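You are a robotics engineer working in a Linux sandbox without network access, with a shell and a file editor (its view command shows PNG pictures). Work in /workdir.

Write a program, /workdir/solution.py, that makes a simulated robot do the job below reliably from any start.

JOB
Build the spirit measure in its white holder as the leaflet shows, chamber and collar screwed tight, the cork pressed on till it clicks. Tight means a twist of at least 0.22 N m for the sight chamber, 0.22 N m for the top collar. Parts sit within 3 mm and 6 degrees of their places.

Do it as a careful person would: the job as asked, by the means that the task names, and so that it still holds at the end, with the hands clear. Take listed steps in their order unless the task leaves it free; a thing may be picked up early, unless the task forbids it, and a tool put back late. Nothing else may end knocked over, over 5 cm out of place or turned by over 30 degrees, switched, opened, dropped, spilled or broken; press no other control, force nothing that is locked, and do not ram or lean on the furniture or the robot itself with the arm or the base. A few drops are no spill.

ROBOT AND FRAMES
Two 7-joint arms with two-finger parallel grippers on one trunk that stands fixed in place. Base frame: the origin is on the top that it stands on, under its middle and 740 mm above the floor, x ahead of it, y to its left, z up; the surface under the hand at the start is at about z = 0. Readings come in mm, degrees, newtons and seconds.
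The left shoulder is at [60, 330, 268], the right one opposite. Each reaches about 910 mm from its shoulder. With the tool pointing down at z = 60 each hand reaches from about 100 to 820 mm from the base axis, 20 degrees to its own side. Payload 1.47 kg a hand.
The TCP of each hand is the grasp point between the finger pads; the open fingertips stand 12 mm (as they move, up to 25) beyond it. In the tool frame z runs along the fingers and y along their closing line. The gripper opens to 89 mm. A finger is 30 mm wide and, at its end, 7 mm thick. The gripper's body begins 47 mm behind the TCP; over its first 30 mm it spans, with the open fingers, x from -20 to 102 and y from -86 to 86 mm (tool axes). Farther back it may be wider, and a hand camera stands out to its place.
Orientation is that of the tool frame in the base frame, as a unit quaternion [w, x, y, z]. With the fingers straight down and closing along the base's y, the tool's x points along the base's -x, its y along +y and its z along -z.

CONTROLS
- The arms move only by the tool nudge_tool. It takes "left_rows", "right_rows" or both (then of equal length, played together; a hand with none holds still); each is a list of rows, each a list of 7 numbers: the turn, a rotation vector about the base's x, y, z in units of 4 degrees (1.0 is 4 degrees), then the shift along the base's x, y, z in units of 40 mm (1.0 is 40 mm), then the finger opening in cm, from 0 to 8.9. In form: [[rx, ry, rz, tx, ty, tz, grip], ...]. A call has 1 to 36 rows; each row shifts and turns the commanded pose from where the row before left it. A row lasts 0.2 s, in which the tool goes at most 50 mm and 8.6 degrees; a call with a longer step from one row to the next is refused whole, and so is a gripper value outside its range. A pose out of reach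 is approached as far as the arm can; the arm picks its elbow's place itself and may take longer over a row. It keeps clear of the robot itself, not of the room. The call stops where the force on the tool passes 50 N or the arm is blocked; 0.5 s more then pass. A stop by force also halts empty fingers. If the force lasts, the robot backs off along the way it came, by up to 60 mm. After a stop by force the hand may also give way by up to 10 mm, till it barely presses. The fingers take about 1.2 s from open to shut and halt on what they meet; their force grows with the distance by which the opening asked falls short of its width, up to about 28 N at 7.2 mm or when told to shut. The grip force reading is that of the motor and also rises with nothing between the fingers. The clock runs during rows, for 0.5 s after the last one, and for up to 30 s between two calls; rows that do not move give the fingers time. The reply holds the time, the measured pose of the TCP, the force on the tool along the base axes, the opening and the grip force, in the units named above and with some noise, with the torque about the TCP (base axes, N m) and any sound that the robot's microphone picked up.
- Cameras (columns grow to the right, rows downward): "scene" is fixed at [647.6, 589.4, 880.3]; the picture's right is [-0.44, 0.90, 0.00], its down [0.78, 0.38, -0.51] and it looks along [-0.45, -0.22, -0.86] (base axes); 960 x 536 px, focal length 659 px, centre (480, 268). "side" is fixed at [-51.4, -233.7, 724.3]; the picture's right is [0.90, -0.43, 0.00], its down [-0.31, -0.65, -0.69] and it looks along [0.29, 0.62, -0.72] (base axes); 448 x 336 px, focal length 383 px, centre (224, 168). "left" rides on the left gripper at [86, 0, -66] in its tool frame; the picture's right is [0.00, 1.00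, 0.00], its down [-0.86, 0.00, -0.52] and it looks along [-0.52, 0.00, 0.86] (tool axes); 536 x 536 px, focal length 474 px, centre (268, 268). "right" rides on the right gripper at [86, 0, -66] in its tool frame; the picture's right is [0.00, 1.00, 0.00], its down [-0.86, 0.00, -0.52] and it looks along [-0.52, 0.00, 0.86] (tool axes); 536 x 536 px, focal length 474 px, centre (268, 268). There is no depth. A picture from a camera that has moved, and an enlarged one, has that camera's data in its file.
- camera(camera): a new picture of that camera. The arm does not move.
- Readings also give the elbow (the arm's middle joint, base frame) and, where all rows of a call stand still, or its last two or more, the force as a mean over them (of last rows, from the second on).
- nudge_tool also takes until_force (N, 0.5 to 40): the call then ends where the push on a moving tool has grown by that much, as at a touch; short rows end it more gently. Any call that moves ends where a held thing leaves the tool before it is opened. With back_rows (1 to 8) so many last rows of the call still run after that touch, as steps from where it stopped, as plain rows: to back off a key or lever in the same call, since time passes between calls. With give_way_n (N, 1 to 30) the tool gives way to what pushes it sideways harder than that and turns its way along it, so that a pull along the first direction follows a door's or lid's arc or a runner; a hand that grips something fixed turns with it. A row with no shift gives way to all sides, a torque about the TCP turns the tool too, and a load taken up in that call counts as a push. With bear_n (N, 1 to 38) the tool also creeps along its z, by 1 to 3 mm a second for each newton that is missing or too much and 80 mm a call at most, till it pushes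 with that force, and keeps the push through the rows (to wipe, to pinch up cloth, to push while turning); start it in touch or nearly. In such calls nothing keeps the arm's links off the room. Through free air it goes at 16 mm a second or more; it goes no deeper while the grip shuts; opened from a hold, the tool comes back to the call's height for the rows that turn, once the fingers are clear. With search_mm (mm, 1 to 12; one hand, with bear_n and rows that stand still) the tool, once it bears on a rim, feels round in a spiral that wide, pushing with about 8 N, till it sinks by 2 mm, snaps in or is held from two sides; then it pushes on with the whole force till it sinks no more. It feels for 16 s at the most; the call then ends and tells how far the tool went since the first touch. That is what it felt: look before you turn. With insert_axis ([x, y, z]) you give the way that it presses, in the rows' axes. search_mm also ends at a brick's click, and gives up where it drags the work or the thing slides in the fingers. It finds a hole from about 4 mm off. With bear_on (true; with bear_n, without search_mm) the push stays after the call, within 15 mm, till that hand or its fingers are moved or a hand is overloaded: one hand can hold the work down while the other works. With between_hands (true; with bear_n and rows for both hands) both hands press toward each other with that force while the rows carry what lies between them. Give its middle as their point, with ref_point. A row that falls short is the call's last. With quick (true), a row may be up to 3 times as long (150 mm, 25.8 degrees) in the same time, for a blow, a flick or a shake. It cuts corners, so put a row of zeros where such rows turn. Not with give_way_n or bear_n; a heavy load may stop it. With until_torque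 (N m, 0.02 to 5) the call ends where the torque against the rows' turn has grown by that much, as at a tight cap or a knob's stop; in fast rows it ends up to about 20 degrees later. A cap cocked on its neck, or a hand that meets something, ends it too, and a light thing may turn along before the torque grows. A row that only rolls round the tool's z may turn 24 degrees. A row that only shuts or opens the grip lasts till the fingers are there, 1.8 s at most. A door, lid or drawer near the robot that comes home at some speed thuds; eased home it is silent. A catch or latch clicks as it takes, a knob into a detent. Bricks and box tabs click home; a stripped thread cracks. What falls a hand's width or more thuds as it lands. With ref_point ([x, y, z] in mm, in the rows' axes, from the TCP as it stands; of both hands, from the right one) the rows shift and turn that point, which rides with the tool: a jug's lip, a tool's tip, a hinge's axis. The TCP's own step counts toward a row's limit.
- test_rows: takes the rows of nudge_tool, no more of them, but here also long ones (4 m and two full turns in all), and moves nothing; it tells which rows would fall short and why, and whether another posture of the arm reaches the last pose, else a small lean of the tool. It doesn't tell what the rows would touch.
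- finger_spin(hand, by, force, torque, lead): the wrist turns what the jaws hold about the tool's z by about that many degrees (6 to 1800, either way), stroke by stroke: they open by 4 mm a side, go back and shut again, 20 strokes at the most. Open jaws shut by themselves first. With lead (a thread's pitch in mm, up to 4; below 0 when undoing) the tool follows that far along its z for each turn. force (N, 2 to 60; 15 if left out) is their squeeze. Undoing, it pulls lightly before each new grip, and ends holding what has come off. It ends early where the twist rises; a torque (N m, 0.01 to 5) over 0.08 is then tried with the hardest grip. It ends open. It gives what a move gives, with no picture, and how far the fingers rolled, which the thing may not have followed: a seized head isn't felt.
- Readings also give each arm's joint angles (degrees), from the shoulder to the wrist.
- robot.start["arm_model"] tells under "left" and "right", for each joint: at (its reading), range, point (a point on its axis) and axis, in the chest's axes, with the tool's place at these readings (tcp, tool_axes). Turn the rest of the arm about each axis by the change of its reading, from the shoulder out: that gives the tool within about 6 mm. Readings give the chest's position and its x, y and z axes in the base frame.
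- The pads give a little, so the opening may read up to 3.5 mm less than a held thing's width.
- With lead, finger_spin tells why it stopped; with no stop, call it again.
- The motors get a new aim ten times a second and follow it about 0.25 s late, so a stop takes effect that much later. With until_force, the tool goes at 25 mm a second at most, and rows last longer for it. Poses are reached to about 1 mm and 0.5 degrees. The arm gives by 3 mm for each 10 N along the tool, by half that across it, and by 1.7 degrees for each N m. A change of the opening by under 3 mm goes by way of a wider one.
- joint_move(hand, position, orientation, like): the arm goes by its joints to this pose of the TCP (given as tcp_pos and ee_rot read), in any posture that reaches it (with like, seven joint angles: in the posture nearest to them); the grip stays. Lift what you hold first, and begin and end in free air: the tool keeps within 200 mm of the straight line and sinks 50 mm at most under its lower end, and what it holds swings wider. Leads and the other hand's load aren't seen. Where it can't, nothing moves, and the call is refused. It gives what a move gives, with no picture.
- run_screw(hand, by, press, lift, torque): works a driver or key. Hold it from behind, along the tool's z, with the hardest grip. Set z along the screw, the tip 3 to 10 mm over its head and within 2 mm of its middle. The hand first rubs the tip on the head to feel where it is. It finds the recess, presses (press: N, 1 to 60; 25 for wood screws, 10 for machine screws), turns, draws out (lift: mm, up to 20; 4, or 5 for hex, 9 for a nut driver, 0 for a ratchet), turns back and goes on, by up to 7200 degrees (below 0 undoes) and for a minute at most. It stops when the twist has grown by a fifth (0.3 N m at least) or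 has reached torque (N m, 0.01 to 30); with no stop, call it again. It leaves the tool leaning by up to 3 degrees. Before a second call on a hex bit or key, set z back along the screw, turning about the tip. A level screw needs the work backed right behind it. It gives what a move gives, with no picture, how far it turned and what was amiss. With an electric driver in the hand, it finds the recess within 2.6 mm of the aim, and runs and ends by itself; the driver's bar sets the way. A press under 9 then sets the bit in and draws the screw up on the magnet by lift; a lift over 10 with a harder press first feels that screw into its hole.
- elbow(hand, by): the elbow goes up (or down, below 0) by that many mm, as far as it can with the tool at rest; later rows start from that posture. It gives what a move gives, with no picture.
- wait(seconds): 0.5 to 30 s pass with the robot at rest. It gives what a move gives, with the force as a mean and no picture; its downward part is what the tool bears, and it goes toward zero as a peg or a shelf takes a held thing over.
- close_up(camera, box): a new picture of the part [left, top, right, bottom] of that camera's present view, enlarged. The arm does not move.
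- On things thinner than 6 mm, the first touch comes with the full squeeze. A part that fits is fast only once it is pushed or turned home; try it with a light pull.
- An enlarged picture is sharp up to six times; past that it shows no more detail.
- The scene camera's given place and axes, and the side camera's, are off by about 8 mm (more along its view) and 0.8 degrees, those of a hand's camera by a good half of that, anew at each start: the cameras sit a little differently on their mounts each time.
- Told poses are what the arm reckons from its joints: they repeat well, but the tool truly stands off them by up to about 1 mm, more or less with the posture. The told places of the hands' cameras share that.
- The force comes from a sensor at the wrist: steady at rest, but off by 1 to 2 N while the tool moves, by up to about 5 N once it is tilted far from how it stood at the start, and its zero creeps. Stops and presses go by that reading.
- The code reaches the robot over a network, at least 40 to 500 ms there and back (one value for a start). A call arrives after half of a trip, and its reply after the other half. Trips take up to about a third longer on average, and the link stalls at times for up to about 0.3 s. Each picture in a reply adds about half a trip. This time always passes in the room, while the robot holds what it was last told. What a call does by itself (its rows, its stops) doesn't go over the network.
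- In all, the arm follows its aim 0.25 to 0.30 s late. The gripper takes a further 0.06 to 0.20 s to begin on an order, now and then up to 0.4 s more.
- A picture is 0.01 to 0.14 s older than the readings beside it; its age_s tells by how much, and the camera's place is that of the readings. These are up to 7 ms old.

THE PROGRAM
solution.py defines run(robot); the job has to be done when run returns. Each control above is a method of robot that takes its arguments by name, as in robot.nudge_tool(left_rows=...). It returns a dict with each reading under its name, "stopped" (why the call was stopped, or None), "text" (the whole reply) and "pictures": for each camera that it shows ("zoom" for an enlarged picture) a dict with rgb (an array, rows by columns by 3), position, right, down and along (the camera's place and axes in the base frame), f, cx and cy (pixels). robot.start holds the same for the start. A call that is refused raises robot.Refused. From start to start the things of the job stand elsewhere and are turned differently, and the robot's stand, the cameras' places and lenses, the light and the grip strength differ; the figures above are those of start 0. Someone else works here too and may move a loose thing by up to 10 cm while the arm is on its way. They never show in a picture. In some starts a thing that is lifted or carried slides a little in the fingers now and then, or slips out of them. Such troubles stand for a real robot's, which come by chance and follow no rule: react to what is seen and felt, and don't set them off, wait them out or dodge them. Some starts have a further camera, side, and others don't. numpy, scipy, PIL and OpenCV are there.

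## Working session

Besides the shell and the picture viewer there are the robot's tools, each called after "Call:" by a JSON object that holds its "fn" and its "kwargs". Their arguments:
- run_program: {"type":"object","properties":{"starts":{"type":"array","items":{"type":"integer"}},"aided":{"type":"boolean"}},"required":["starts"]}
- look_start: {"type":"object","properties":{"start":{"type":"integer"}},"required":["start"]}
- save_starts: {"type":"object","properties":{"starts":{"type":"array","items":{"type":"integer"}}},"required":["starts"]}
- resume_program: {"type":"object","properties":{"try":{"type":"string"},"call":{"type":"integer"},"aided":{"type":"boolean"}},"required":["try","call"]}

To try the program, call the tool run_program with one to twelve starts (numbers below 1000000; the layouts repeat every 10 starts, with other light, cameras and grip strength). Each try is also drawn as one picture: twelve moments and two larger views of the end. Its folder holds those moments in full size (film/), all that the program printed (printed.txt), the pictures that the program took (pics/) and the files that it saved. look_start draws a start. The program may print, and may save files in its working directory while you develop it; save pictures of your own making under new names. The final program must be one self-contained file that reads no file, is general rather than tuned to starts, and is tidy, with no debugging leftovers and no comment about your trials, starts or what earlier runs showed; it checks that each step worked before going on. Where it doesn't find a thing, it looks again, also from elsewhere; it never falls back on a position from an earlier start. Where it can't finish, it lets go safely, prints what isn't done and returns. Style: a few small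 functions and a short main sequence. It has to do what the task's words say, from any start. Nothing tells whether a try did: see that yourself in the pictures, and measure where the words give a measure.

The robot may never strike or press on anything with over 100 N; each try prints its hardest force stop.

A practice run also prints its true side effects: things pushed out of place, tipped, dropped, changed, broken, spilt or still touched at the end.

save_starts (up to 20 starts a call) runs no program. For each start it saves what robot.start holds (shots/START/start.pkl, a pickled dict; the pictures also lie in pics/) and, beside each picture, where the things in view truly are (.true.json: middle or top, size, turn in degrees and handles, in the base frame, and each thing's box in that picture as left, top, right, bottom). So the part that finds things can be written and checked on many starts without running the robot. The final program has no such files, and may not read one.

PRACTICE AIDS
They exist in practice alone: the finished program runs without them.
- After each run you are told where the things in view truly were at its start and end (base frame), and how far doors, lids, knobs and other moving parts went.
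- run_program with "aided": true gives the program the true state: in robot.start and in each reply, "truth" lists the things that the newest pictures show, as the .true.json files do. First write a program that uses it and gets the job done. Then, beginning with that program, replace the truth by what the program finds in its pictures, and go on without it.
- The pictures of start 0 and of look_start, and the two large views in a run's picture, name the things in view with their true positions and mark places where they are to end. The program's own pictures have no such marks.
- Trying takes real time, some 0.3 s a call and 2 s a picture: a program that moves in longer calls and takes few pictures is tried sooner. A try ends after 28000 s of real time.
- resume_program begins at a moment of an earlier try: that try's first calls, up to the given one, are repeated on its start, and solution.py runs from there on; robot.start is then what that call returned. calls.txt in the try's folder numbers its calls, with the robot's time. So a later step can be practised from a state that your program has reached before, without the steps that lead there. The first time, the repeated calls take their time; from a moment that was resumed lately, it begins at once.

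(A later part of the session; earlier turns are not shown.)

```bash
cd /workdir; cut -c1-170 runs/007_start1/printed.txt | head -60; grep -c refused runs/007_start1/printed.txt; grep  'route\|FAIL' runs/007_start1/printed.txt | uniq -c
```

```text
jm right [555. 112. 290.] [  39.   16.    6.   99.  -24.   37. -131.] [  37.9   15.8    7.4   98.7  -24.7   37.1 -131.2] None cost 1.0 2
jm right [528. 174. 347.] [  35.   13.    9.  108.  -48.    2. -129.] [  39.6   12.5    3.6  108.3  -45.7    2.  -130.2] None cost 1.0 2
jm right [330. 101. 270.] [  26.    8.    4.  128.  -94.  -47. -126.] [  24.6    7.6    6.3  128.8  -93.   -46.8 -126.8] None cost 1.0 2
jm left [278. 463. 120.] [-59. -40.  30. 166.  24.  52. 130.] [-58.  -39.8  29.7 166.5  23.8  51.9 130.4] None cost 0.7 1
jm left [279. 460. 121.] [-55. -39.  27. 167.  22.  51.  73.] [-54.  -38.9  26.  166.7  20.8  51.2  73.4] None cost 1.1 1
jm left [281. 457. 121.] [-52. -39.  25. 167.  20.  51.  15.] [-51.9 -38.4  24.8 166.7  19.6  50.8  15.3] None cost 1.1 1
jm left [283. 454. 121.] [-49. -38.  22. 167.  18.  50. -43.] [-50.3 -38.4  23.7 166.7  18.8  50.8 -43.5] None cost 1.1 1
jm left [285. 451. 121.] [ -46.  -38.   20.  167.   16.   50. -100.] [ -45.7  -37.5   19.5  166.9   15.5   50.  -100.2] None cost 1.1 1
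jm left [286. 448. 120.] [ -43.  -37.   18.  167.   14.   50. -158.] [ -39.8  -36.4   13.7  167.1   10.8   49.2 -155.9] None cost 1.1 1
jm left [286. 456. 120.] [-42. -35.  14. 166.  11.  49. -97.] [-39.7 -35.2  11.8 166.6   9.3  48.5 -96.2] None cost 0.8 1
jm left [286. 463. 120.] [-44. -34.  15. 166.  11.  48. -39.] [-42.2 -34.3  13.  165.9  10.1  48.2 -37.9] None cost 0.8 1
jm left [286. 470. 120.] [-46. -33.  15. 165.  11.  48.  20.] [-44.8 -33.4  14.2 165.3  10.8  47.7  20. ] None cost 0.8 1
jm left [286. 478. 120.] [-48. -32.  16. 165.  12.  48.  78.] [-47.4 -32.4  15.5 164.5  11.6  47.3  78.1] None cost 0.8 1
jm left [304. 478. 120.] [-44. -28.  13. 162.   9.  46.  22.] [-42.3 -28.2  11.7 162.    7.8  45.9  22.5] None cost 0.2 1
jm left [310. 470. 125.] [-41. -21.  14. 155.   3.  54.  69.] [-41.  -21.2  13.6 154.5   2.8  54.3  69.2] None cost 0.8 1
jm left [316. 465. 130.] [-41. -15.  17. 147.  -2.  63. 116.] [-41.2 -14.7  17.3 147.2  -1.8  62.7 115.5] None cost 0.8 1
jm left [322. 463. 138.] [-40.  -8.  19. 140.  -7.  71. 162.] [-40.3  -7.9  19.5 139.7  -6.8  71.1 161.9] None cost 0.8 1
jm left [272. 504. 134.] [-41. -20.  -0. 152.   2.  62. 116.] [-40.5 -20.1  -0.7 151.8   2.3  61.5 115.6] None cost 0.7 1
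jm left [242. 516. 127.] [-41. -32. -20. 164.  11.  52.  70.] [-39.9 -32.7 -21.5 163.9  10.6  51.9  70.4] None cost 0.7 1
jm left [304. 459. 126.] [ -9. -36. -17. 166. -21.  46.  98.] [-10.  -35.4 -16.3 166.  -20.2  46.2  98. ] None cost 0.9 2
jm left [295. 425. 115.] [ 21. -37. -22. 170. -52.  61. 126.] [ 18.1 -36.8 -19.3 169.9 -50.4  59.2 125. ] None cost 0.9 2
jm left [265. 480. 215.] [ -4. -43. -21. 152. -22.  77. 138.] [ -6.4 -42.  -19.  151.7 -20.7  76.4 136.3] None cost 0.4 1
jm left [300. 450. 150.] [-19. -36.  -8. 162.  -6.  54. 158.] [-19.6 -36.3  -7.1 162.1  -5.1  54.2 157.6] None cost 0.3 1
glide [300. 450. 150.] err [ 0.1 -0.1 -0.1] [-0.11 -0.11 -0.11] None F [-0.3  0.5 -0.3] gap 88.8 0.1
glide [300. 450. 150.] err [-0.1  0.7  0. ] [ 0.34 -0.11  0.  ] None F [ 0.  -0.2 -0.4] gap 88.8 0.0
glide [300. 450. 150.] err [ 0.  -0.2 -0.3] [-0.23  0.46 -0.11] None F [-0.4  0.3 -0.3] gap 88.8 0.1
glide [300. 450. 150.] err [ 0.1  0.  -0.1] [-0.11 -0.11 -0.  ] None F [-0.4  0.2 -0.4] gap 88.8 0.0
glide [305. 455. 120.] err [-0.5 -0.8  0.4] [ 0.46 -0.23  0.46] None F [-0.3  0.   0. ] gap 88.8 0.1
glide [305. 455. 120.] err [0.1 0.8 0.1] [-0.23  0.11 -0.34] None F [ 0.   0.2 -0.1] gap 88.8 0.0
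glide [305. 455. 120.] err [ 0.2 -0.5  0. ] [-0.23  0.11  0.23] None F [ 0.1  0.3 -0.3] gap 88.8 0.1
glide [305. 455. 120.] err [0.3 0.5 0.1] [ 0.34  0.11 -0.34] None F [ 0.   0.3 -0.3] gap 88.8 0.1
glide [305.5 455.  120. ] err [-0.5 -0.4  0.1] [-0.23 -0.46  0.23] None F [-0.4  0.1 -0.2] gap 88.8 0.0
glide [305.5 455.  120. ] err [-0.3  0.5 -0.1] [0.   0.23 0.  ] None F [-0.1 -0.1 -0.2] gap 88.8 0.1
glide [305.5 455.3 120. ] err [ 0.6 -0.7  0. ] [0.   0.23 0.  ] None F [ 0.   0.  -0.2] gap 88.8 0.0
glide [305.5 455.3 120. ] err [-0.6  0.4 -0.3] [ 0.11 -0.34  0.  ] None F [ 0.  -0.3  0. ] gap 88.8 0.1
jm left [300. 380. 330.] [-22. -71.   1. 155.  10.  72. 158.] [-23.5 -70.7   2.4 155.2  12.   72.4 156.2] None cost 1.5 1
jaws 89 88.8 0.1 [ 0.1  0.  -0.3] None
jaws 60 60.0 0.0 [ 0.2 -0.1 -0.4] None
jaws 30 30.0 0.0 [ 0.3  0.1 -0.3] None
jaws 0 0.0 22.5 [ 0.3  0.  -0.2] None
jaws 89 88.8 0.0 [ 0.1  0.1 -0.8] None
jm left [248. 512. 231.] [-70. -61.  21. 161.  23.  67. 159.] [-70.3 -60.5  20.9 161.1  23.1  66.8 158.9] None cost 0.9 1
jm left [ 99. 566. 127.] [-117.  -51.   40.  167.   35.   61.  162.] [-115.8  -50.    38.3  167.5   33.2   60.3  163.1] None cost 0.9 1
jm left [280. 641. 177.] [-74. -30.  37. 164.  91.   5. 155.] [-71.2 -28.8  33.6 163.9  91.7   3.  152.7] None cost 1.3 1
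jm left [164. 466. 131.] [-33. -10.  35. 161. 149. -51. 146.] [-31.4  -9.9  34.  160.9 148.4 -51.2 146.5] None cost 1.3 1
jm left [171. 492. 130.] [-57.   3.  38. 146. 151. -58. 101.] [-40.    2.9  20.1 145.9 152.1 -57.2 100.1] None cost 1.2 1
jm left [161. 542. 126.] [-83.  16.  41. 131. 154. -64.  56.] [-80.8  15.4  38.5 131.4 155.2 -63.3  54.1] None cost 1.2 1
jm left [114. 604. 123.] [-109.   29.   45.  117.  157.  -70.   10.] [-106.9   28.5   42.1  116.2  158.4  -69.9    8.5] None cost 1.2 1
jm left [265. 481. 121.] [-99.  29.  77. 130. 152. -61.  -3.] [-98.3  27.9  76.1 130.1 152.9 -61.   -3.5] None cost 0.6 1
jm left [302. 316. 131.] [-91.  29. 112. 144. 146. -53. -14.] [-89.2  30.7 111.3 144.4 143.9 -53.9 -11.6] None cost 0.6 1
jm left [466. 629. 196.] [-108.  -10.   82.  137.  103.   -2.   22.] [-106.9   -9.9   81.5  137.7  102.1   -1.5   23.2] None cost 1.3 2
jm left [469. 543. 157.] [-101.  -14.   66.  142.   69.   39.   23.] [-96.1 -12.4  61.7 142.7  68.1  36.4  23.2] None cost 1.3 2
jm left [308. 434. 135.] [-95. -19.  51. 147.  37.  79.  22.] [-93.6 -18.9  48.9 147.1  36.8  78.6  21.9] None cost 1.3 2
jm left [325. 394. 135.] [-88. -23.  58. 145.  34.  79.  67.] [-84.1 -21.3  54.7 144.9  32.   77.4  68.9] None cost 0.7 1
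jm left [335. 351. 133.] [-82. -28.  67. 142.  30.  78. 113.] [-79.6 -25.8  65.  142.5  29.   77.6 114. ] None cost 0.7 1
jm left [338. 305. 127.] [-75. -32.  76. 140.  27.  78. 158.] [-75.2 -31.3  75.3 139.9  26.7  78.2 158.2] None cost 0.7 1
jm left [480. 207. 233.] [-38. -31.  46. 144.  58.  46. 109.] [-36.7 -30.3  44.5 144.3  57.4  45.4 109.7] None cost 2.4 1
jm left [513. 233. 330.] [ -1. -31.  16. 148.  90.  14.  60.] [ -0.9 -31.   15.6 148.6  88.7  14.3  60.8] None cost 2.4 1
jm left [444. 294. 234.] [ 35. -31. -13. 153. 121. -18.  11.] [ 35.7 -31.  -13.3 153.1 120.5 -17.8  12.3] None cost 2.4 1
jm left [228. 292. 124.] [ 72. -31. -43. 157. 153. -50. -38.] [ 72.3 -30.7 -42.5 157.3 152.8 -49.5 -37.6] None cost 2.4 1
34
      3 TRAVEL FAILED
```

```bash
cd /workdir; ls -la . dev tools runs; cat dev/a_head.py dev/b_arm.py
```

```text
.:
total 48
drwxr-xr-x  8 agent agent  4096 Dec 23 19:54 .
drwxr-xr-x 22 root  root   4096 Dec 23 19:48 ..
drwxr-xr-x  2 agent agent  4096 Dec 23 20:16 dev
drwxr-xr-x  2 agent agent  4096 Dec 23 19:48 pics
drwxr-xr-x  8 agent agent  4096 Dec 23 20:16 runs
drwxr-xr-x 22 agent agent  4096 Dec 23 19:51 shots
-rw-r--r--  1 agent agent 13211 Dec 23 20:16 solution.py
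drwxr-xr-x  3 agent agent  4096 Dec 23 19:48 start0
drwxr-xr-x  2 agent agent  4096 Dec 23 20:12 tools

dev:
total 60
drwxr-xr-x 2 agent agent 4096 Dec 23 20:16 .
drwxr-xr-x 8 agent agent 4096 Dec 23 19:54 ..
-rw-r--r-- 1 agent agent  958 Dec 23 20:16 a_head.py
-rw-r--r-- 1 agent agent 5211 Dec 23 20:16 b_arm.py
-rw-r--r-- 1 agent agent 1208 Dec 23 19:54 e1.py
-rw-r--r-- 1 agent agent  484 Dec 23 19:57 e2.py
-rw-r--r-- 1 agent agent 1444 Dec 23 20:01 e3.py
-rw-r--r-- 1 agent agent 1756 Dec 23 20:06 e4.py
-rw-r--r-- 1 agent agent 2256 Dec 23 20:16 e5.py
-rw-r--r-- 1 agent agent 4972 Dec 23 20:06 kin.py
-rw-r--r-- 1 agent agent 2992 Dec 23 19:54 lib0.py
-rw-r--r-- 1 agent agent 4786 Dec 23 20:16 lib1.py

runs:
total 32
drwxr-xr-x 8 agent agent 4096 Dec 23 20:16 .
drwxr-xr-x 8 agent agent 4096 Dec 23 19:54 ..
drwxr-xr-x 4 agent agent 4096 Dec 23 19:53 002_start1
drwxr-xr-x 4 agent agent 4096 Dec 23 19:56 003_start1
drwxr-xr-x 4 agent agent 4096 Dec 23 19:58 004_start1
drwxr-xr-x 4 agent agent 4096 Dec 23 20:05 005_start9
drwxr-xr-x 4 agent agent 4096 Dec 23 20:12 006_start1
drwxr-xr-x 4 agent agent 4096 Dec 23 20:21 007_start1

tools:
total 16
drwxr-xr-x 2 agent agent 4096 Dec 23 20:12 .
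drwxr-xr-x 8 agent agent 4096 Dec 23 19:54 ..
-rwxr-xr-x 1 agent agent  567 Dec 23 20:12 logm.py
-rwxr-xr-x 1 agent agent  797 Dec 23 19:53 mont.py
import cv2
import numpy as np
from scipy import ndimage
from scipy.spatial.transform import Rotation as Rot
import pickle

UP = np.array([0., 0, 1])


def unit(v):
    return v / np.maximum(np.linalg.norm(v, axis=-1, keepdims=True), 1e-9)


def turn(axis, deg):
    """Rotation matrices about a coordinate axis (0, 1 or 2), for one angle or an array of them."""
    a = np.radians(np.asarray(deg, float))
    i, j = (axis + 1) % 3, (axis + 2) % 3
    M = np.zeros(a.shape + (3, 3))
    M[..., axis, axis] = 1
    M[..., i, i] = M[..., j, j] = np.cos(a)
    M[..., j, i], M[..., i, j] = np.sin(a), -np.sin(a)
    return M


def tool(yaw, pitch=0):
    """Tool axes, fingers down; the camera looks towards yaw, and a positive pitch lowers its side."""
    return turn(2, yaw) @ turn(1, 180 - np.asarray(pitch, float))


def tip(gap):
    """How far the fingertips stand beyond the TCP at this opening."""
    return np.sqrt(55 ** 2 - (gap / 2 - 9) ** 2) - 30

class Arm:
    """Kinematics of one arm, from the model that the robot gives."""

    def __init__(self, start, side):
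        model = start['arm_model'][side]
        self.range = np.array(model['range'])
        R, t, points, axes = np.eye(3), np.array(start['chest position'], float), [], []
        for p, a, at in zip(np.array(model['point']), unit(np.array(model['axis'])), model['at']):
            points.append(R @ p + t)
            axes.append(R @ a)
            Q = Rot.from_rotvec(-a * at, degrees=True).as_matrix()
            R, t = R @ Q, t + R @ (p - Q @ p)
        self.shoulder, self.upper, self.fore = points[1], points[3] - points[1], points[5] - points[3]
        self.hand, self.axes = R @ model['tcp'] + t - points[5], np.round(R @ np.array(model['tool_axes']).T)
        self.sign = np.round(np.sum(axes, axis=1))

    def frames(self, q):
        """Shoulder axis, elbow, wrist, TCP and tool axes for joint angles q."""
        Rs = [np.eye(3)]
        for i in range(7):
            Rs.append(Rs[-1] @ turn(2 - i % 2, q[..., i] * self.sign[i]))
        elbow = self.shoulder + Rs[3] @ self.upper
        wrist = elbow + Rs[4] @ self.fore
        return Rs[1][..., 1], elbow, wrist, wrist + Rs[6] @ self.hand, Rs[7] @ self.axes

    def postures(self, p, R):
        """Joint angles that give this tool pose, one set for each step of the last joint and each branch."""
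        def lean(v):
            return np.degrees(np.arctan2(v[..., 0], v[..., 2]))
        q7, found = np.arange(-170., 171, 4), []
        R6 = R @ self.axes.T @ turn(2, -q7)
        d = p - R6 @ self.hand - self.shoulder
        a, b, span, d = np.linalg.norm(self.upper), np.linalg.norm(self.fore), np.linalg.norm(d, axis=1), unit(d)
        with np.errstate(invalid='ignore', divide='ignore'):
            q4 = np.degrees(np.arccos((span ** 2 - a * a - b * b) / (2 * a * b))) + lean(self.upper) - lean(self.fore)
            bend = q4 - lean(self.upper + turn(1, q4) @ self.fore)
            along = np.sum(d * R6[..., 1], 1, keepdims=True)
            across = unit(R6[..., 1] - along * d)
            c = -along / np.tan(np.radians(bend))[:, None] / np.sqrt(1 - along ** 2)
            for side in (1, -1):
                e = c * across + side * np.sqrt(1 - c * c) * np.cross(d, across)
                R4 = np.stack([e, np.cross(d, e), d], -1) @ turn(1, bend)
                S, W = R4 @ turn(1, -q4), R4.transpose(0, 2, 1) @ R6
                q56 = np.degrees([np.arctan2(-W[:, 0, 1], W[:, 1, 1]), np.arctan2(-W[:, 2, 0], W[:, 2, 2])])
                for k in (1, -1):
                    q123 = np.degrees([np.arctan2(k * S[:, 1, 2], k * S[:, 0, 2]), k * np.arccos(S[:, 2, 2]),
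                                       np.arctan2(k * S[:, 2, 1], -k * S[:, 2, 0])])
                    found.append(np.vstack([q123, q4, q56, q7]).T * self.sign)
            q = np.vstack(found)
            return q[np.all((q > self.range[:, 0]) & (q < self.range[:, 1]), 1)]

    def own_gap(self, q):
        """Room to spare between the hand and the arm's own column and shoulder."""
        side, _, wrist, p, R = self.frames(q)
        spots = np.array([[0, 0, 0], [0, 55, -60], [0, -55, -60], [86, 0, -66], [0, 0, -110], [0, 0, -170], [0, 0, -247]])
        P = np.concatenate([p[:, None] + spots @ R.transpose(0, 2, 1), wrist[:, None]], 1) - self.shoulder
        column = np.linalg.norm(P * [1, 1, 0] + np.maximum(P, 0) * UP, axis=2)
        bulge = np.linalg.norm(P + 80 * side[:, None], axis=2) + 10
        return (np.minimum(column, bulge) - [100, 80, 80, 98, 130, 130, 130, 145]).min(1)

    def strain(self, q):
        """How awkward postures are: near a joint's end, the arm's own body or a straight wrist, or with a low elbow."""
        room = np.minimum(q - self.range[:, 0], self.range[:, 1] - q)
        return (4 * short(room, np.array([25, 25, 25, 15, 20, 20, 15])).sum(1) + 3 * short(self.own_gap(q), 30)
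                + 4 * short(np.abs(q[:, 5]), 20) + short(self.frames(q)[1][:, 2] - 420, 100))

    def spheres(self, q, gap):
        """Centres and radii of spheres that cover the gripper and the forearm."""
        _, elbow, wrist, p, R = self.frames(q)
        S = gripper(gap)
        links = np.stack([wrist, (2 * wrist + elbow) / 3, (wrist + 2 * elbow) / 3, elbow], 1)
        return np.concatenate([p[:, None] + S[:, :3] @ R.transpose(0, 2, 1), links], 1), np.r_[S[:, 3], 75, 60, 65, 90]


def short(have, want):
    """A cost that grows from 0 to 1 as a margin shrinks from what is wanted to nothing."""
    return np.maximum(0, 1 - have / want) ** 2


def gripper(gap):
    """Spheres (x, y, z, radius) in the tool frame that cover the gripper at this opening."""
    y, z = gap / 2, tip(gap)
    half = [(x, y + 3.5, z - d, 3.5) for x in (-11.5, -4, 4, 11.5) for d in (3.5, 11, 20, 34)]
    half += [(0, y + 6, z - 15, 7.5), (0, y + 6, z - 28, 7.5), (0, y + 11, z - 46, 13), (0, 42 + .39 * gap, -46 - .25 * gap, 13),
             (0, 24, -75, 30), (0, 15, -110, 37), (-42, 6, -90, 17), (-42, 6, -112, 17)]
    middle = [(87, 0, -80, 20), (55, 0, -105, 12), (0, 0, -150, 45), (0, 0, -200, 45), (0, 0, -247, 48)]
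    return np.vstack([half, np.multiply(half, [1, -1, 1, 1]), middle])
```

```bash
cd /workdir; cat dev/lib1.py dev/e5.py tools/logm.py tools/mont.py
```

```text
class Room0:
    def __init__(s,x0=420,h=70): s.x0=x0; s.h=h
    def gap(s,P):
        return np.minimum(P[...,2]-s.h, np.maximum((P[...,2]-(P[...,0]-s.x0)*1.37)/1.7, P[...,2]-265))

class Hand:
    def __init__(s, robot, side, room):
        s.robot, s.side, s.room, s.arm = robot, side, room, Arm(robot.start, side)
        s.now = robot.start; s.grip = 89; s.log=[]; s.rng=np.random.default_rng(0)
    def read(s, k): return np.array(s.now[s.side + '_' + k])
    @property
    def p(s): return s.read('tcp_pos')
    @property
    def R(s): return Rot.from_quat(np.roll(s.read('ee_rot'), -1)).as_matrix()
    @property
    def q(s): return s.read('joint angles')
    def call(s, name, **k):
        s.now = getattr(s.robot, name)(**k); return s.now
    def rows(s, p, R=None, step=40, rest=0):
        d = np.asarray(p, float) - s.p
        w = Rot.from_matrix(R @ s.R.T).as_rotvec(degrees=True) if R is not None else np.zeros(3)
        n = int(np.clip(np.ceil(max(np.linalg.norm(d) / step, np.linalg.norm(w) / 8)), 1, 36-rest))
        return [[*(w / n / 4).tolist(), *(d / n / 40).tolist(), s.grip / 10]] * n + [[0]*6+[s.grip/10]]*rest
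    def glide(s, p, R=None, step=40, rest=0, **k):
        r = s.call('nudge_tool', **{s.side + '_rows': s.rows(p, R, step, rest)}, **k)
        print('glide', np.round(p, 1), 'err', np.round(s.p - p, 1), None if R is None else np.round(Rot.from_matrix(s.R @ R.T).as_rotvec(degrees=True), 2), r['stopped'], 'F', s.read('contact_force'), 'gap', s.read('finger_gap'), s.read('gripper_force'))
        return r
    def jaws(s, g, rest=0):
        s.grip = float(g)
        r = s.call('nudge_tool', **{s.side + '_rows': [[0, 0, 0, 0, 0, 0, s.grip / 10]]*(1+rest)})
        print('jaws', g, s.read('finger_gap'), s.read('gripper_force'), s.read('contact_force'), r['stopped'])
        return r
    def spare(s, q):
        P, r = s.arm.spheres(q, s.grip)
        return np.minimum((s.room.gap(P) - r).min(1), s.arm.own_gap(q) + 30)
    def route(s, goal):
        start = s.q; f = np.linspace(0, 1, 14)[:, None]
        need = min(25, s.spare(np.array([start, goal])).min() - 3)
        for spread in (0, 10, 20, 35, 50):
            via = np.clip((start + goal) / 2 + spread * s.rng.normal(size=(150 if spread else 1, 7)), s.arm.range[:, 0] + 8, s.arm.range[:, 1] - 8)
            path = np.concatenate([start + f * (via[:, None] - start), via[:, None] + f * (goal - via[:, None])], 1)
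            ok = s.spare(path.reshape(-1, 7)).reshape(len(via), -1).min(1) >= need
            if ok.any():
                via = via[ok][np.argmin(np.linalg.norm(via[ok] - (start + goal) / 2, axis=1))]
                return [via, goal] if spread else [goal]
    def travel(s, p, R, also=None):
        q = s.arm.postures(np.asarray(p, float), R)
        c = s.arm.strain(q) + np.abs(q - s.q).sum(1) / 300
        if also is not None:
            q2 = s.arm.postures(np.asarray(also, float), R)
            c = c + (s.arm.strain(q2)[None] + np.abs(q[:, None] - q2[None]).sum(2) / 60).min(1)
        for i in np.argsort(c)[:60:6]:
            way = s.route(q[i])
            if way is None: print('no route'); continue
            try:
                for g in way:
                    cur = s.q; n = int(np.ceil(np.abs(g - cur).max() / 60+1e-6))
                    for k in range(1, n + 1):
                        qk = cur + (g - cur) * k / n; pk, Rk = s.arm.frames(qk)[3:]
                        r = s.call('joint_move', hand=s.side, position=pk.tolist(), orientation=np.roll(Rot.from_matrix(Rk).as_quat(), 1).tolist(), like=qk.tolist())
                        print('jm', s.side, np.round(pk), np.round(qk), s.q, r['stopped'], 'cost', round(c[i], 1), len(way))
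                return True
            except s.robot.Refused as e:
                print('jm refused', np.round(qk), e)
        print('TRAVEL FAILED')
    def pic(s, tag=''):
        p = s.robot.camera(camera=s.side)['pictures'][s.side]; s.log.append((tag, s.side, p, s.p, float(s.read('finger_gap')))); return p
    def zoom(s, P, mm, tag=''):
        c = s.p + s.R @ [86, 0, -66]; ax = np.array([[0, 1, 0], [-.8565, 0, -.5162], [-.5162, 0, .8565]]) @ s.R.T
        v = ax @ (np.asarray(P) - c); u = 268 + 473.9 * v[:2] / v[2]; hw = min(267,473.9 * mm / 2 / v[2])
        u = np.clip(u, hw, 536 - hw)
        z = s.robot.close_up(camera=s.side, box=[int(u[0] - hw), int(u[1] - hw), int(u[0] + hw), int(u[1] + hw)])['pictures']['zoom']
        s.log.append((tag, s.side, z, s.p, float(s.read('finger_gap')))); return z
    def aim(s, P, yaw, pitch, dist, off=0):
        # put P on the optical axis at this distance
        R = tool(yaw, pitch); p = np.asarray(P) - R @ (np.array([86, 0, -66]) + dist * np.array([-.5162, 0, .8565])+off*np.array([.8565,0,.5162]))
        return s.travel(p, R)
def run(robot):
    room=Room0(425,60); L=Hand(robot,'left',room); Rh=Hand(robot,'right',room); Rh.log=L.log
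    T={t['name']:np.array(t['centre']) for t in robot.start['truth']}
    Rr=tool(90,59); cam=np.array([330,0,230.])
    Rh.travel(cam-Rr@[86,0,-66],Rr)
    H=np.array([295,463,15.])
    for yaw,pitch,d in ((0,0,200),(60,0,200),(-60,0,200),(-120,0,200),(0,-25,220),(-45,20,230),(-90,-30,200),(-30,-10,300)):
        L.aim(H,yaw,pitch,d); L.zoom(H,150,'holder')
    # positioning test
    P=np.array([300,450,150.]); R=tool(0); L.travel(P,R)
    for k in range(4): L.glide(P,R)
    P=P+[5,5,-30]
    for k in range(4): L.glide(P,R,rest=2)
    P=P+[.5,0,0]
    for k in range(2): L.glide(P,R,rest=2)
    P=P+[0,.3,0]
    for k in range(2): L.glide(P,R,rest=2)
    L.travel([300,380,330],tool(0,25))
    for g in (89,60,30,0):
        L.jaws(g); L.pic('fingers')
    L.jaws(89)
    for name,size,views in (('valve body',110,((90,0),(120,35),(60,-25))),('sight chamber',100,((-60,0),(-90,35),(0,-25))),('top collar',80,((-90,0),(-90,35))),('bottle cork',50,((-30,0),(-30,35))),
          ('size ring',70,((45,0),(60,35))),('plunger',70,((0,0),(60,35))),('valve spring',50,((30,0),(60,35))),('chamber seal',60,((30,0),(90,35)))):
        for yaw,pitch in views:
            L.aim(T[name],yaw,pitch,190 if pitch<30 else 260); L.zoom(T[name],size,name)
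    S=np.array([330,330,230.])
    for name,z,w in (('sight chamber',53,29),('top collar',38,14),('valve body',42,29)):
        P=np.array([*T[name][:2],z+tip(w)-(0 if name!='top collar' else 10)]); R=tool(0 if name!='valve body' else 60)
        L.jaws(w+25)
        L.travel(P+[0,0,110],R,also=P)
        L.glide(P+[0,0,30],R); L.glide(P,R,step=10); L.jaws(0)
        L.glide(P+[0,0,110],R,step=20)
        L.zoom(L.p-[0,0,P[2]/2],90,name+' hand')
        room.h=120
        L.travel(S,tool(0)); Rh.zoom(S-[0,0,P[2]/2],90,name+' side')
        L.travel(S+[0,40,0],tool(-90,65)); Rh.zoom(L.p+L.R@[0,0,P[2]-5],70,name+' under')
        L.travel(S+[0,40,0],tool(-90,88)); Rh.zoom(L.p+L.R@[0,0,P[2]-5],70,name+' under')
        L.travel(P+[0,0,110],R,also=P); room.h=60
        L.glide(P+[0,0,10],R); L.glide(P,R,step=3); L.jaws(w+20); L.glide(P+[0,0,110],R)
    pickle.dump(L.log,open('log.pkl','wb'))
#!/usr/bin/env python3
# logm.py run out cols i0 i1 [r]
import sys,pickle,numpy as np
from PIL import Image,ImageDraw
L=pickle.load(open(sys.argv[1]+'/log.pkl','rb')); cols=int(sys.argv[3]); L=list(enumerate(L))[int(sys.argv[4]):int(sys.argv[5])]
rows=(len(L)+cols-1)//cols; M=Image.new('RGB',(536*cols,536*rows))
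for k,(i,(tag,cam,p,pos,q)) in enumerate(L):
    im=Image.fromarray(p['rgb'])
    if len(sys.argv)>6: im=im.rotate(180)
    ImageDraw.Draw(im).text((3,3),f'{i} {tag} {cam}',fill=(255,255,0)); M.paste(im,((k%cols)*536,(k//cols)*536))
M.save(sys.argv[2])
#!/usr/bin/env python3
# mont.py out cols [-r180] [-s scale] files...
import sys, numpy as np
from PIL import Image, ImageDraw
a=sys.argv[1:]; out=a.pop(0); cols=int(a.pop(0)); r180=False; sc=1
while a[0].startswith('-'):
    o=a.pop(0)
    if o=='-r180': r180=True
    if o=='-s': sc=float(a.pop(0))
ims=[Image.open(f).convert('RGB') for f in a]
if r180: ims=[i.rotate(180) for i in ims]
ims=[i.resize((int(i.width*sc),int(i.height*sc)),Image.LANCZOS) for i in ims]
w=max(i.width for i in ims); h=max(i.height for i in ims)
rows=(len(ims)+cols-1)//cols
M=Image.new('RGB',(w*cols,h*rows))
for k,(i,f) in enumerate(zip(ims,a)):
    ImageDraw.Draw(i).text((3,3),f.replace('runs/','').replace('pics/','').replace('.png','')[-40:],fill=(255,255,0))
    M.paste(i,((k%cols)*w,(k//cols)*h))
M.save(out)
```

```bash
cd /workdir; python tools/logm.py runs/007_start1 pics/m1.png 4 0 12 r; python tools/logm.py runs/007_start1 pics/m2.png 4 12 24 r;  python tools/logm.py runs/007_start1 pics/m3.png 4 24 36 r; python tools/logm.py runs/007_start1 pics/m4.png 4 36 48 r; cat shots/1/pics/000_scene.true.json | head -c 3000
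```

```text
{"time_s": 0.0, "things": [{"name": "valve body", "centre": [99.0, 578.0, 30.0], "size": [78.0, 51.0, 60.0], "yaw": -36.0, "tilt": 0, "foot_top_z": [0.0, 60.0], "box": [483, 388, 539, 451]}, {"name": "valve spring", "centre": [357.0, 609.0, 13.0], "size": [16.0, 15.0, 26.0], "yaw": -84.0, "tilt": 0, "foot_top_z": [0.0, 26.0], "box": [269, 424, 286, 449]}, {"name": "plunger", "centre": [362.0, 548.0, 25.0], "size": [18.0, 18.0, 50.0], "yaw": 141.0, "tilt": 0, "foot_top_z": [0.0, 50.0], "box": [278, 374, 295, 406]}, {"name": "chamber seal", "centre": [214.0, 677.0, 21.0], "size": [39.0, 39.0, 6.0], "yaw": 0.0, "tilt": 0, "foot_top_z": [18.0, 24.0], "box": [373, 473, 411, 507]}, {"name": "chamber seal", "centre": [214.0, 597.0, 21.0], "size": [39.0, 39.0, 6.0], "yaw": 0.0, "tilt": 0, "foot_top_z": [18.0, 24.0], "box": [387, 416, 422, 446]}, {"name": "size ring", "centre": [192.0, 466.0, 6.0], "size": [44.0, 44.0, 11.0], "yaw": 9.0, "tilt": 0, "foot_top_z": [0.0, 11.0], "box": [419, 348, 454, 377]}, {"name": "sight chamber", "centre": [308.0, 305.0, 34.0], "size": [38.0, 38.0, 68.0], "yaw": -45.0, "tilt": 0, "foot_top_z": [0.0, 68.0], "box": [355, 242, 384, 293]}, {"name": "top collar", "centre": [228.0, 280.0, 27.0], "size": [40.0, 40.0, 54.0], "yaw": 27.0, "tilt": 0, "foot_top_z": [0.0, 54.0], "box": [414, 246, 442, 286]}, {"name": "bottle cork", "centre": [336.0, 214.0, 13.0], "size": [26.0, 26.0, 26.0], "yaw": -36.0, "tilt": 0, "foot_top_z": [0.0, 26.0], "box": [356, 232, 373, 252]}, {"name": "shaker leaflet", "centre": [559.0, -130.0, 133.0], "size": [420.0, 193.0, 265.0], "yaw": -90.0, "tilt": 0, "foot_top_z": [0.0, 265.0], "box": [187, 3, 357, 202]}, {"name": "shaker mat", "centre": [255.0, 85.0, 3.0], "size": [170.0, 150.0, 6.0], "yaw": -90.0, "tilt": 0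, "foot_top_z": [0.0, 6.0], "box": [374, 180, 474, 238]}, {"name": "drying board", "centre": [254.0, 637.0, 16.0], "size": [150.0, 150.0, 32.0], "yaw": -90.0, "tilt": 0, "foot_top_z": [0.0, 32.0], "box": [276, 409, 439, 533]}, {"name": "small shaker", "centre": [250.0, -103.0, 68.0], "size": [96.0, 61.0, 135.0], "yaw": -90.0, "tilt": 0, "foot_top_z": [0.0, 135.0], "box": [422, 83, 457, 170]}, {"name": "linen organiser", "centre": [152.0, 960.0, 18.0], "size": [235.0, 350.0, 35.0], "yaw": -180.0, "tilt": 0, "foot_top_z": [0.0, 35.0]}, {"name": "divider", "centre": [380.0, 795.0, 34.0], "size": [165.0, 5.0, 55.0], "yaw": 180.0, "tilt": 0, "foot_top_z": [6.0, 61.0]}, {"name": "measure leaflet", "centre": [522.0, 441.0, 133.0], "size": [420.0, 193.0, 265.0], "yaw": -94.0, "tilt": 0, "foot_top_z": [0.0, 265.0], "box": [0, 88, 314, 474]}]}
```

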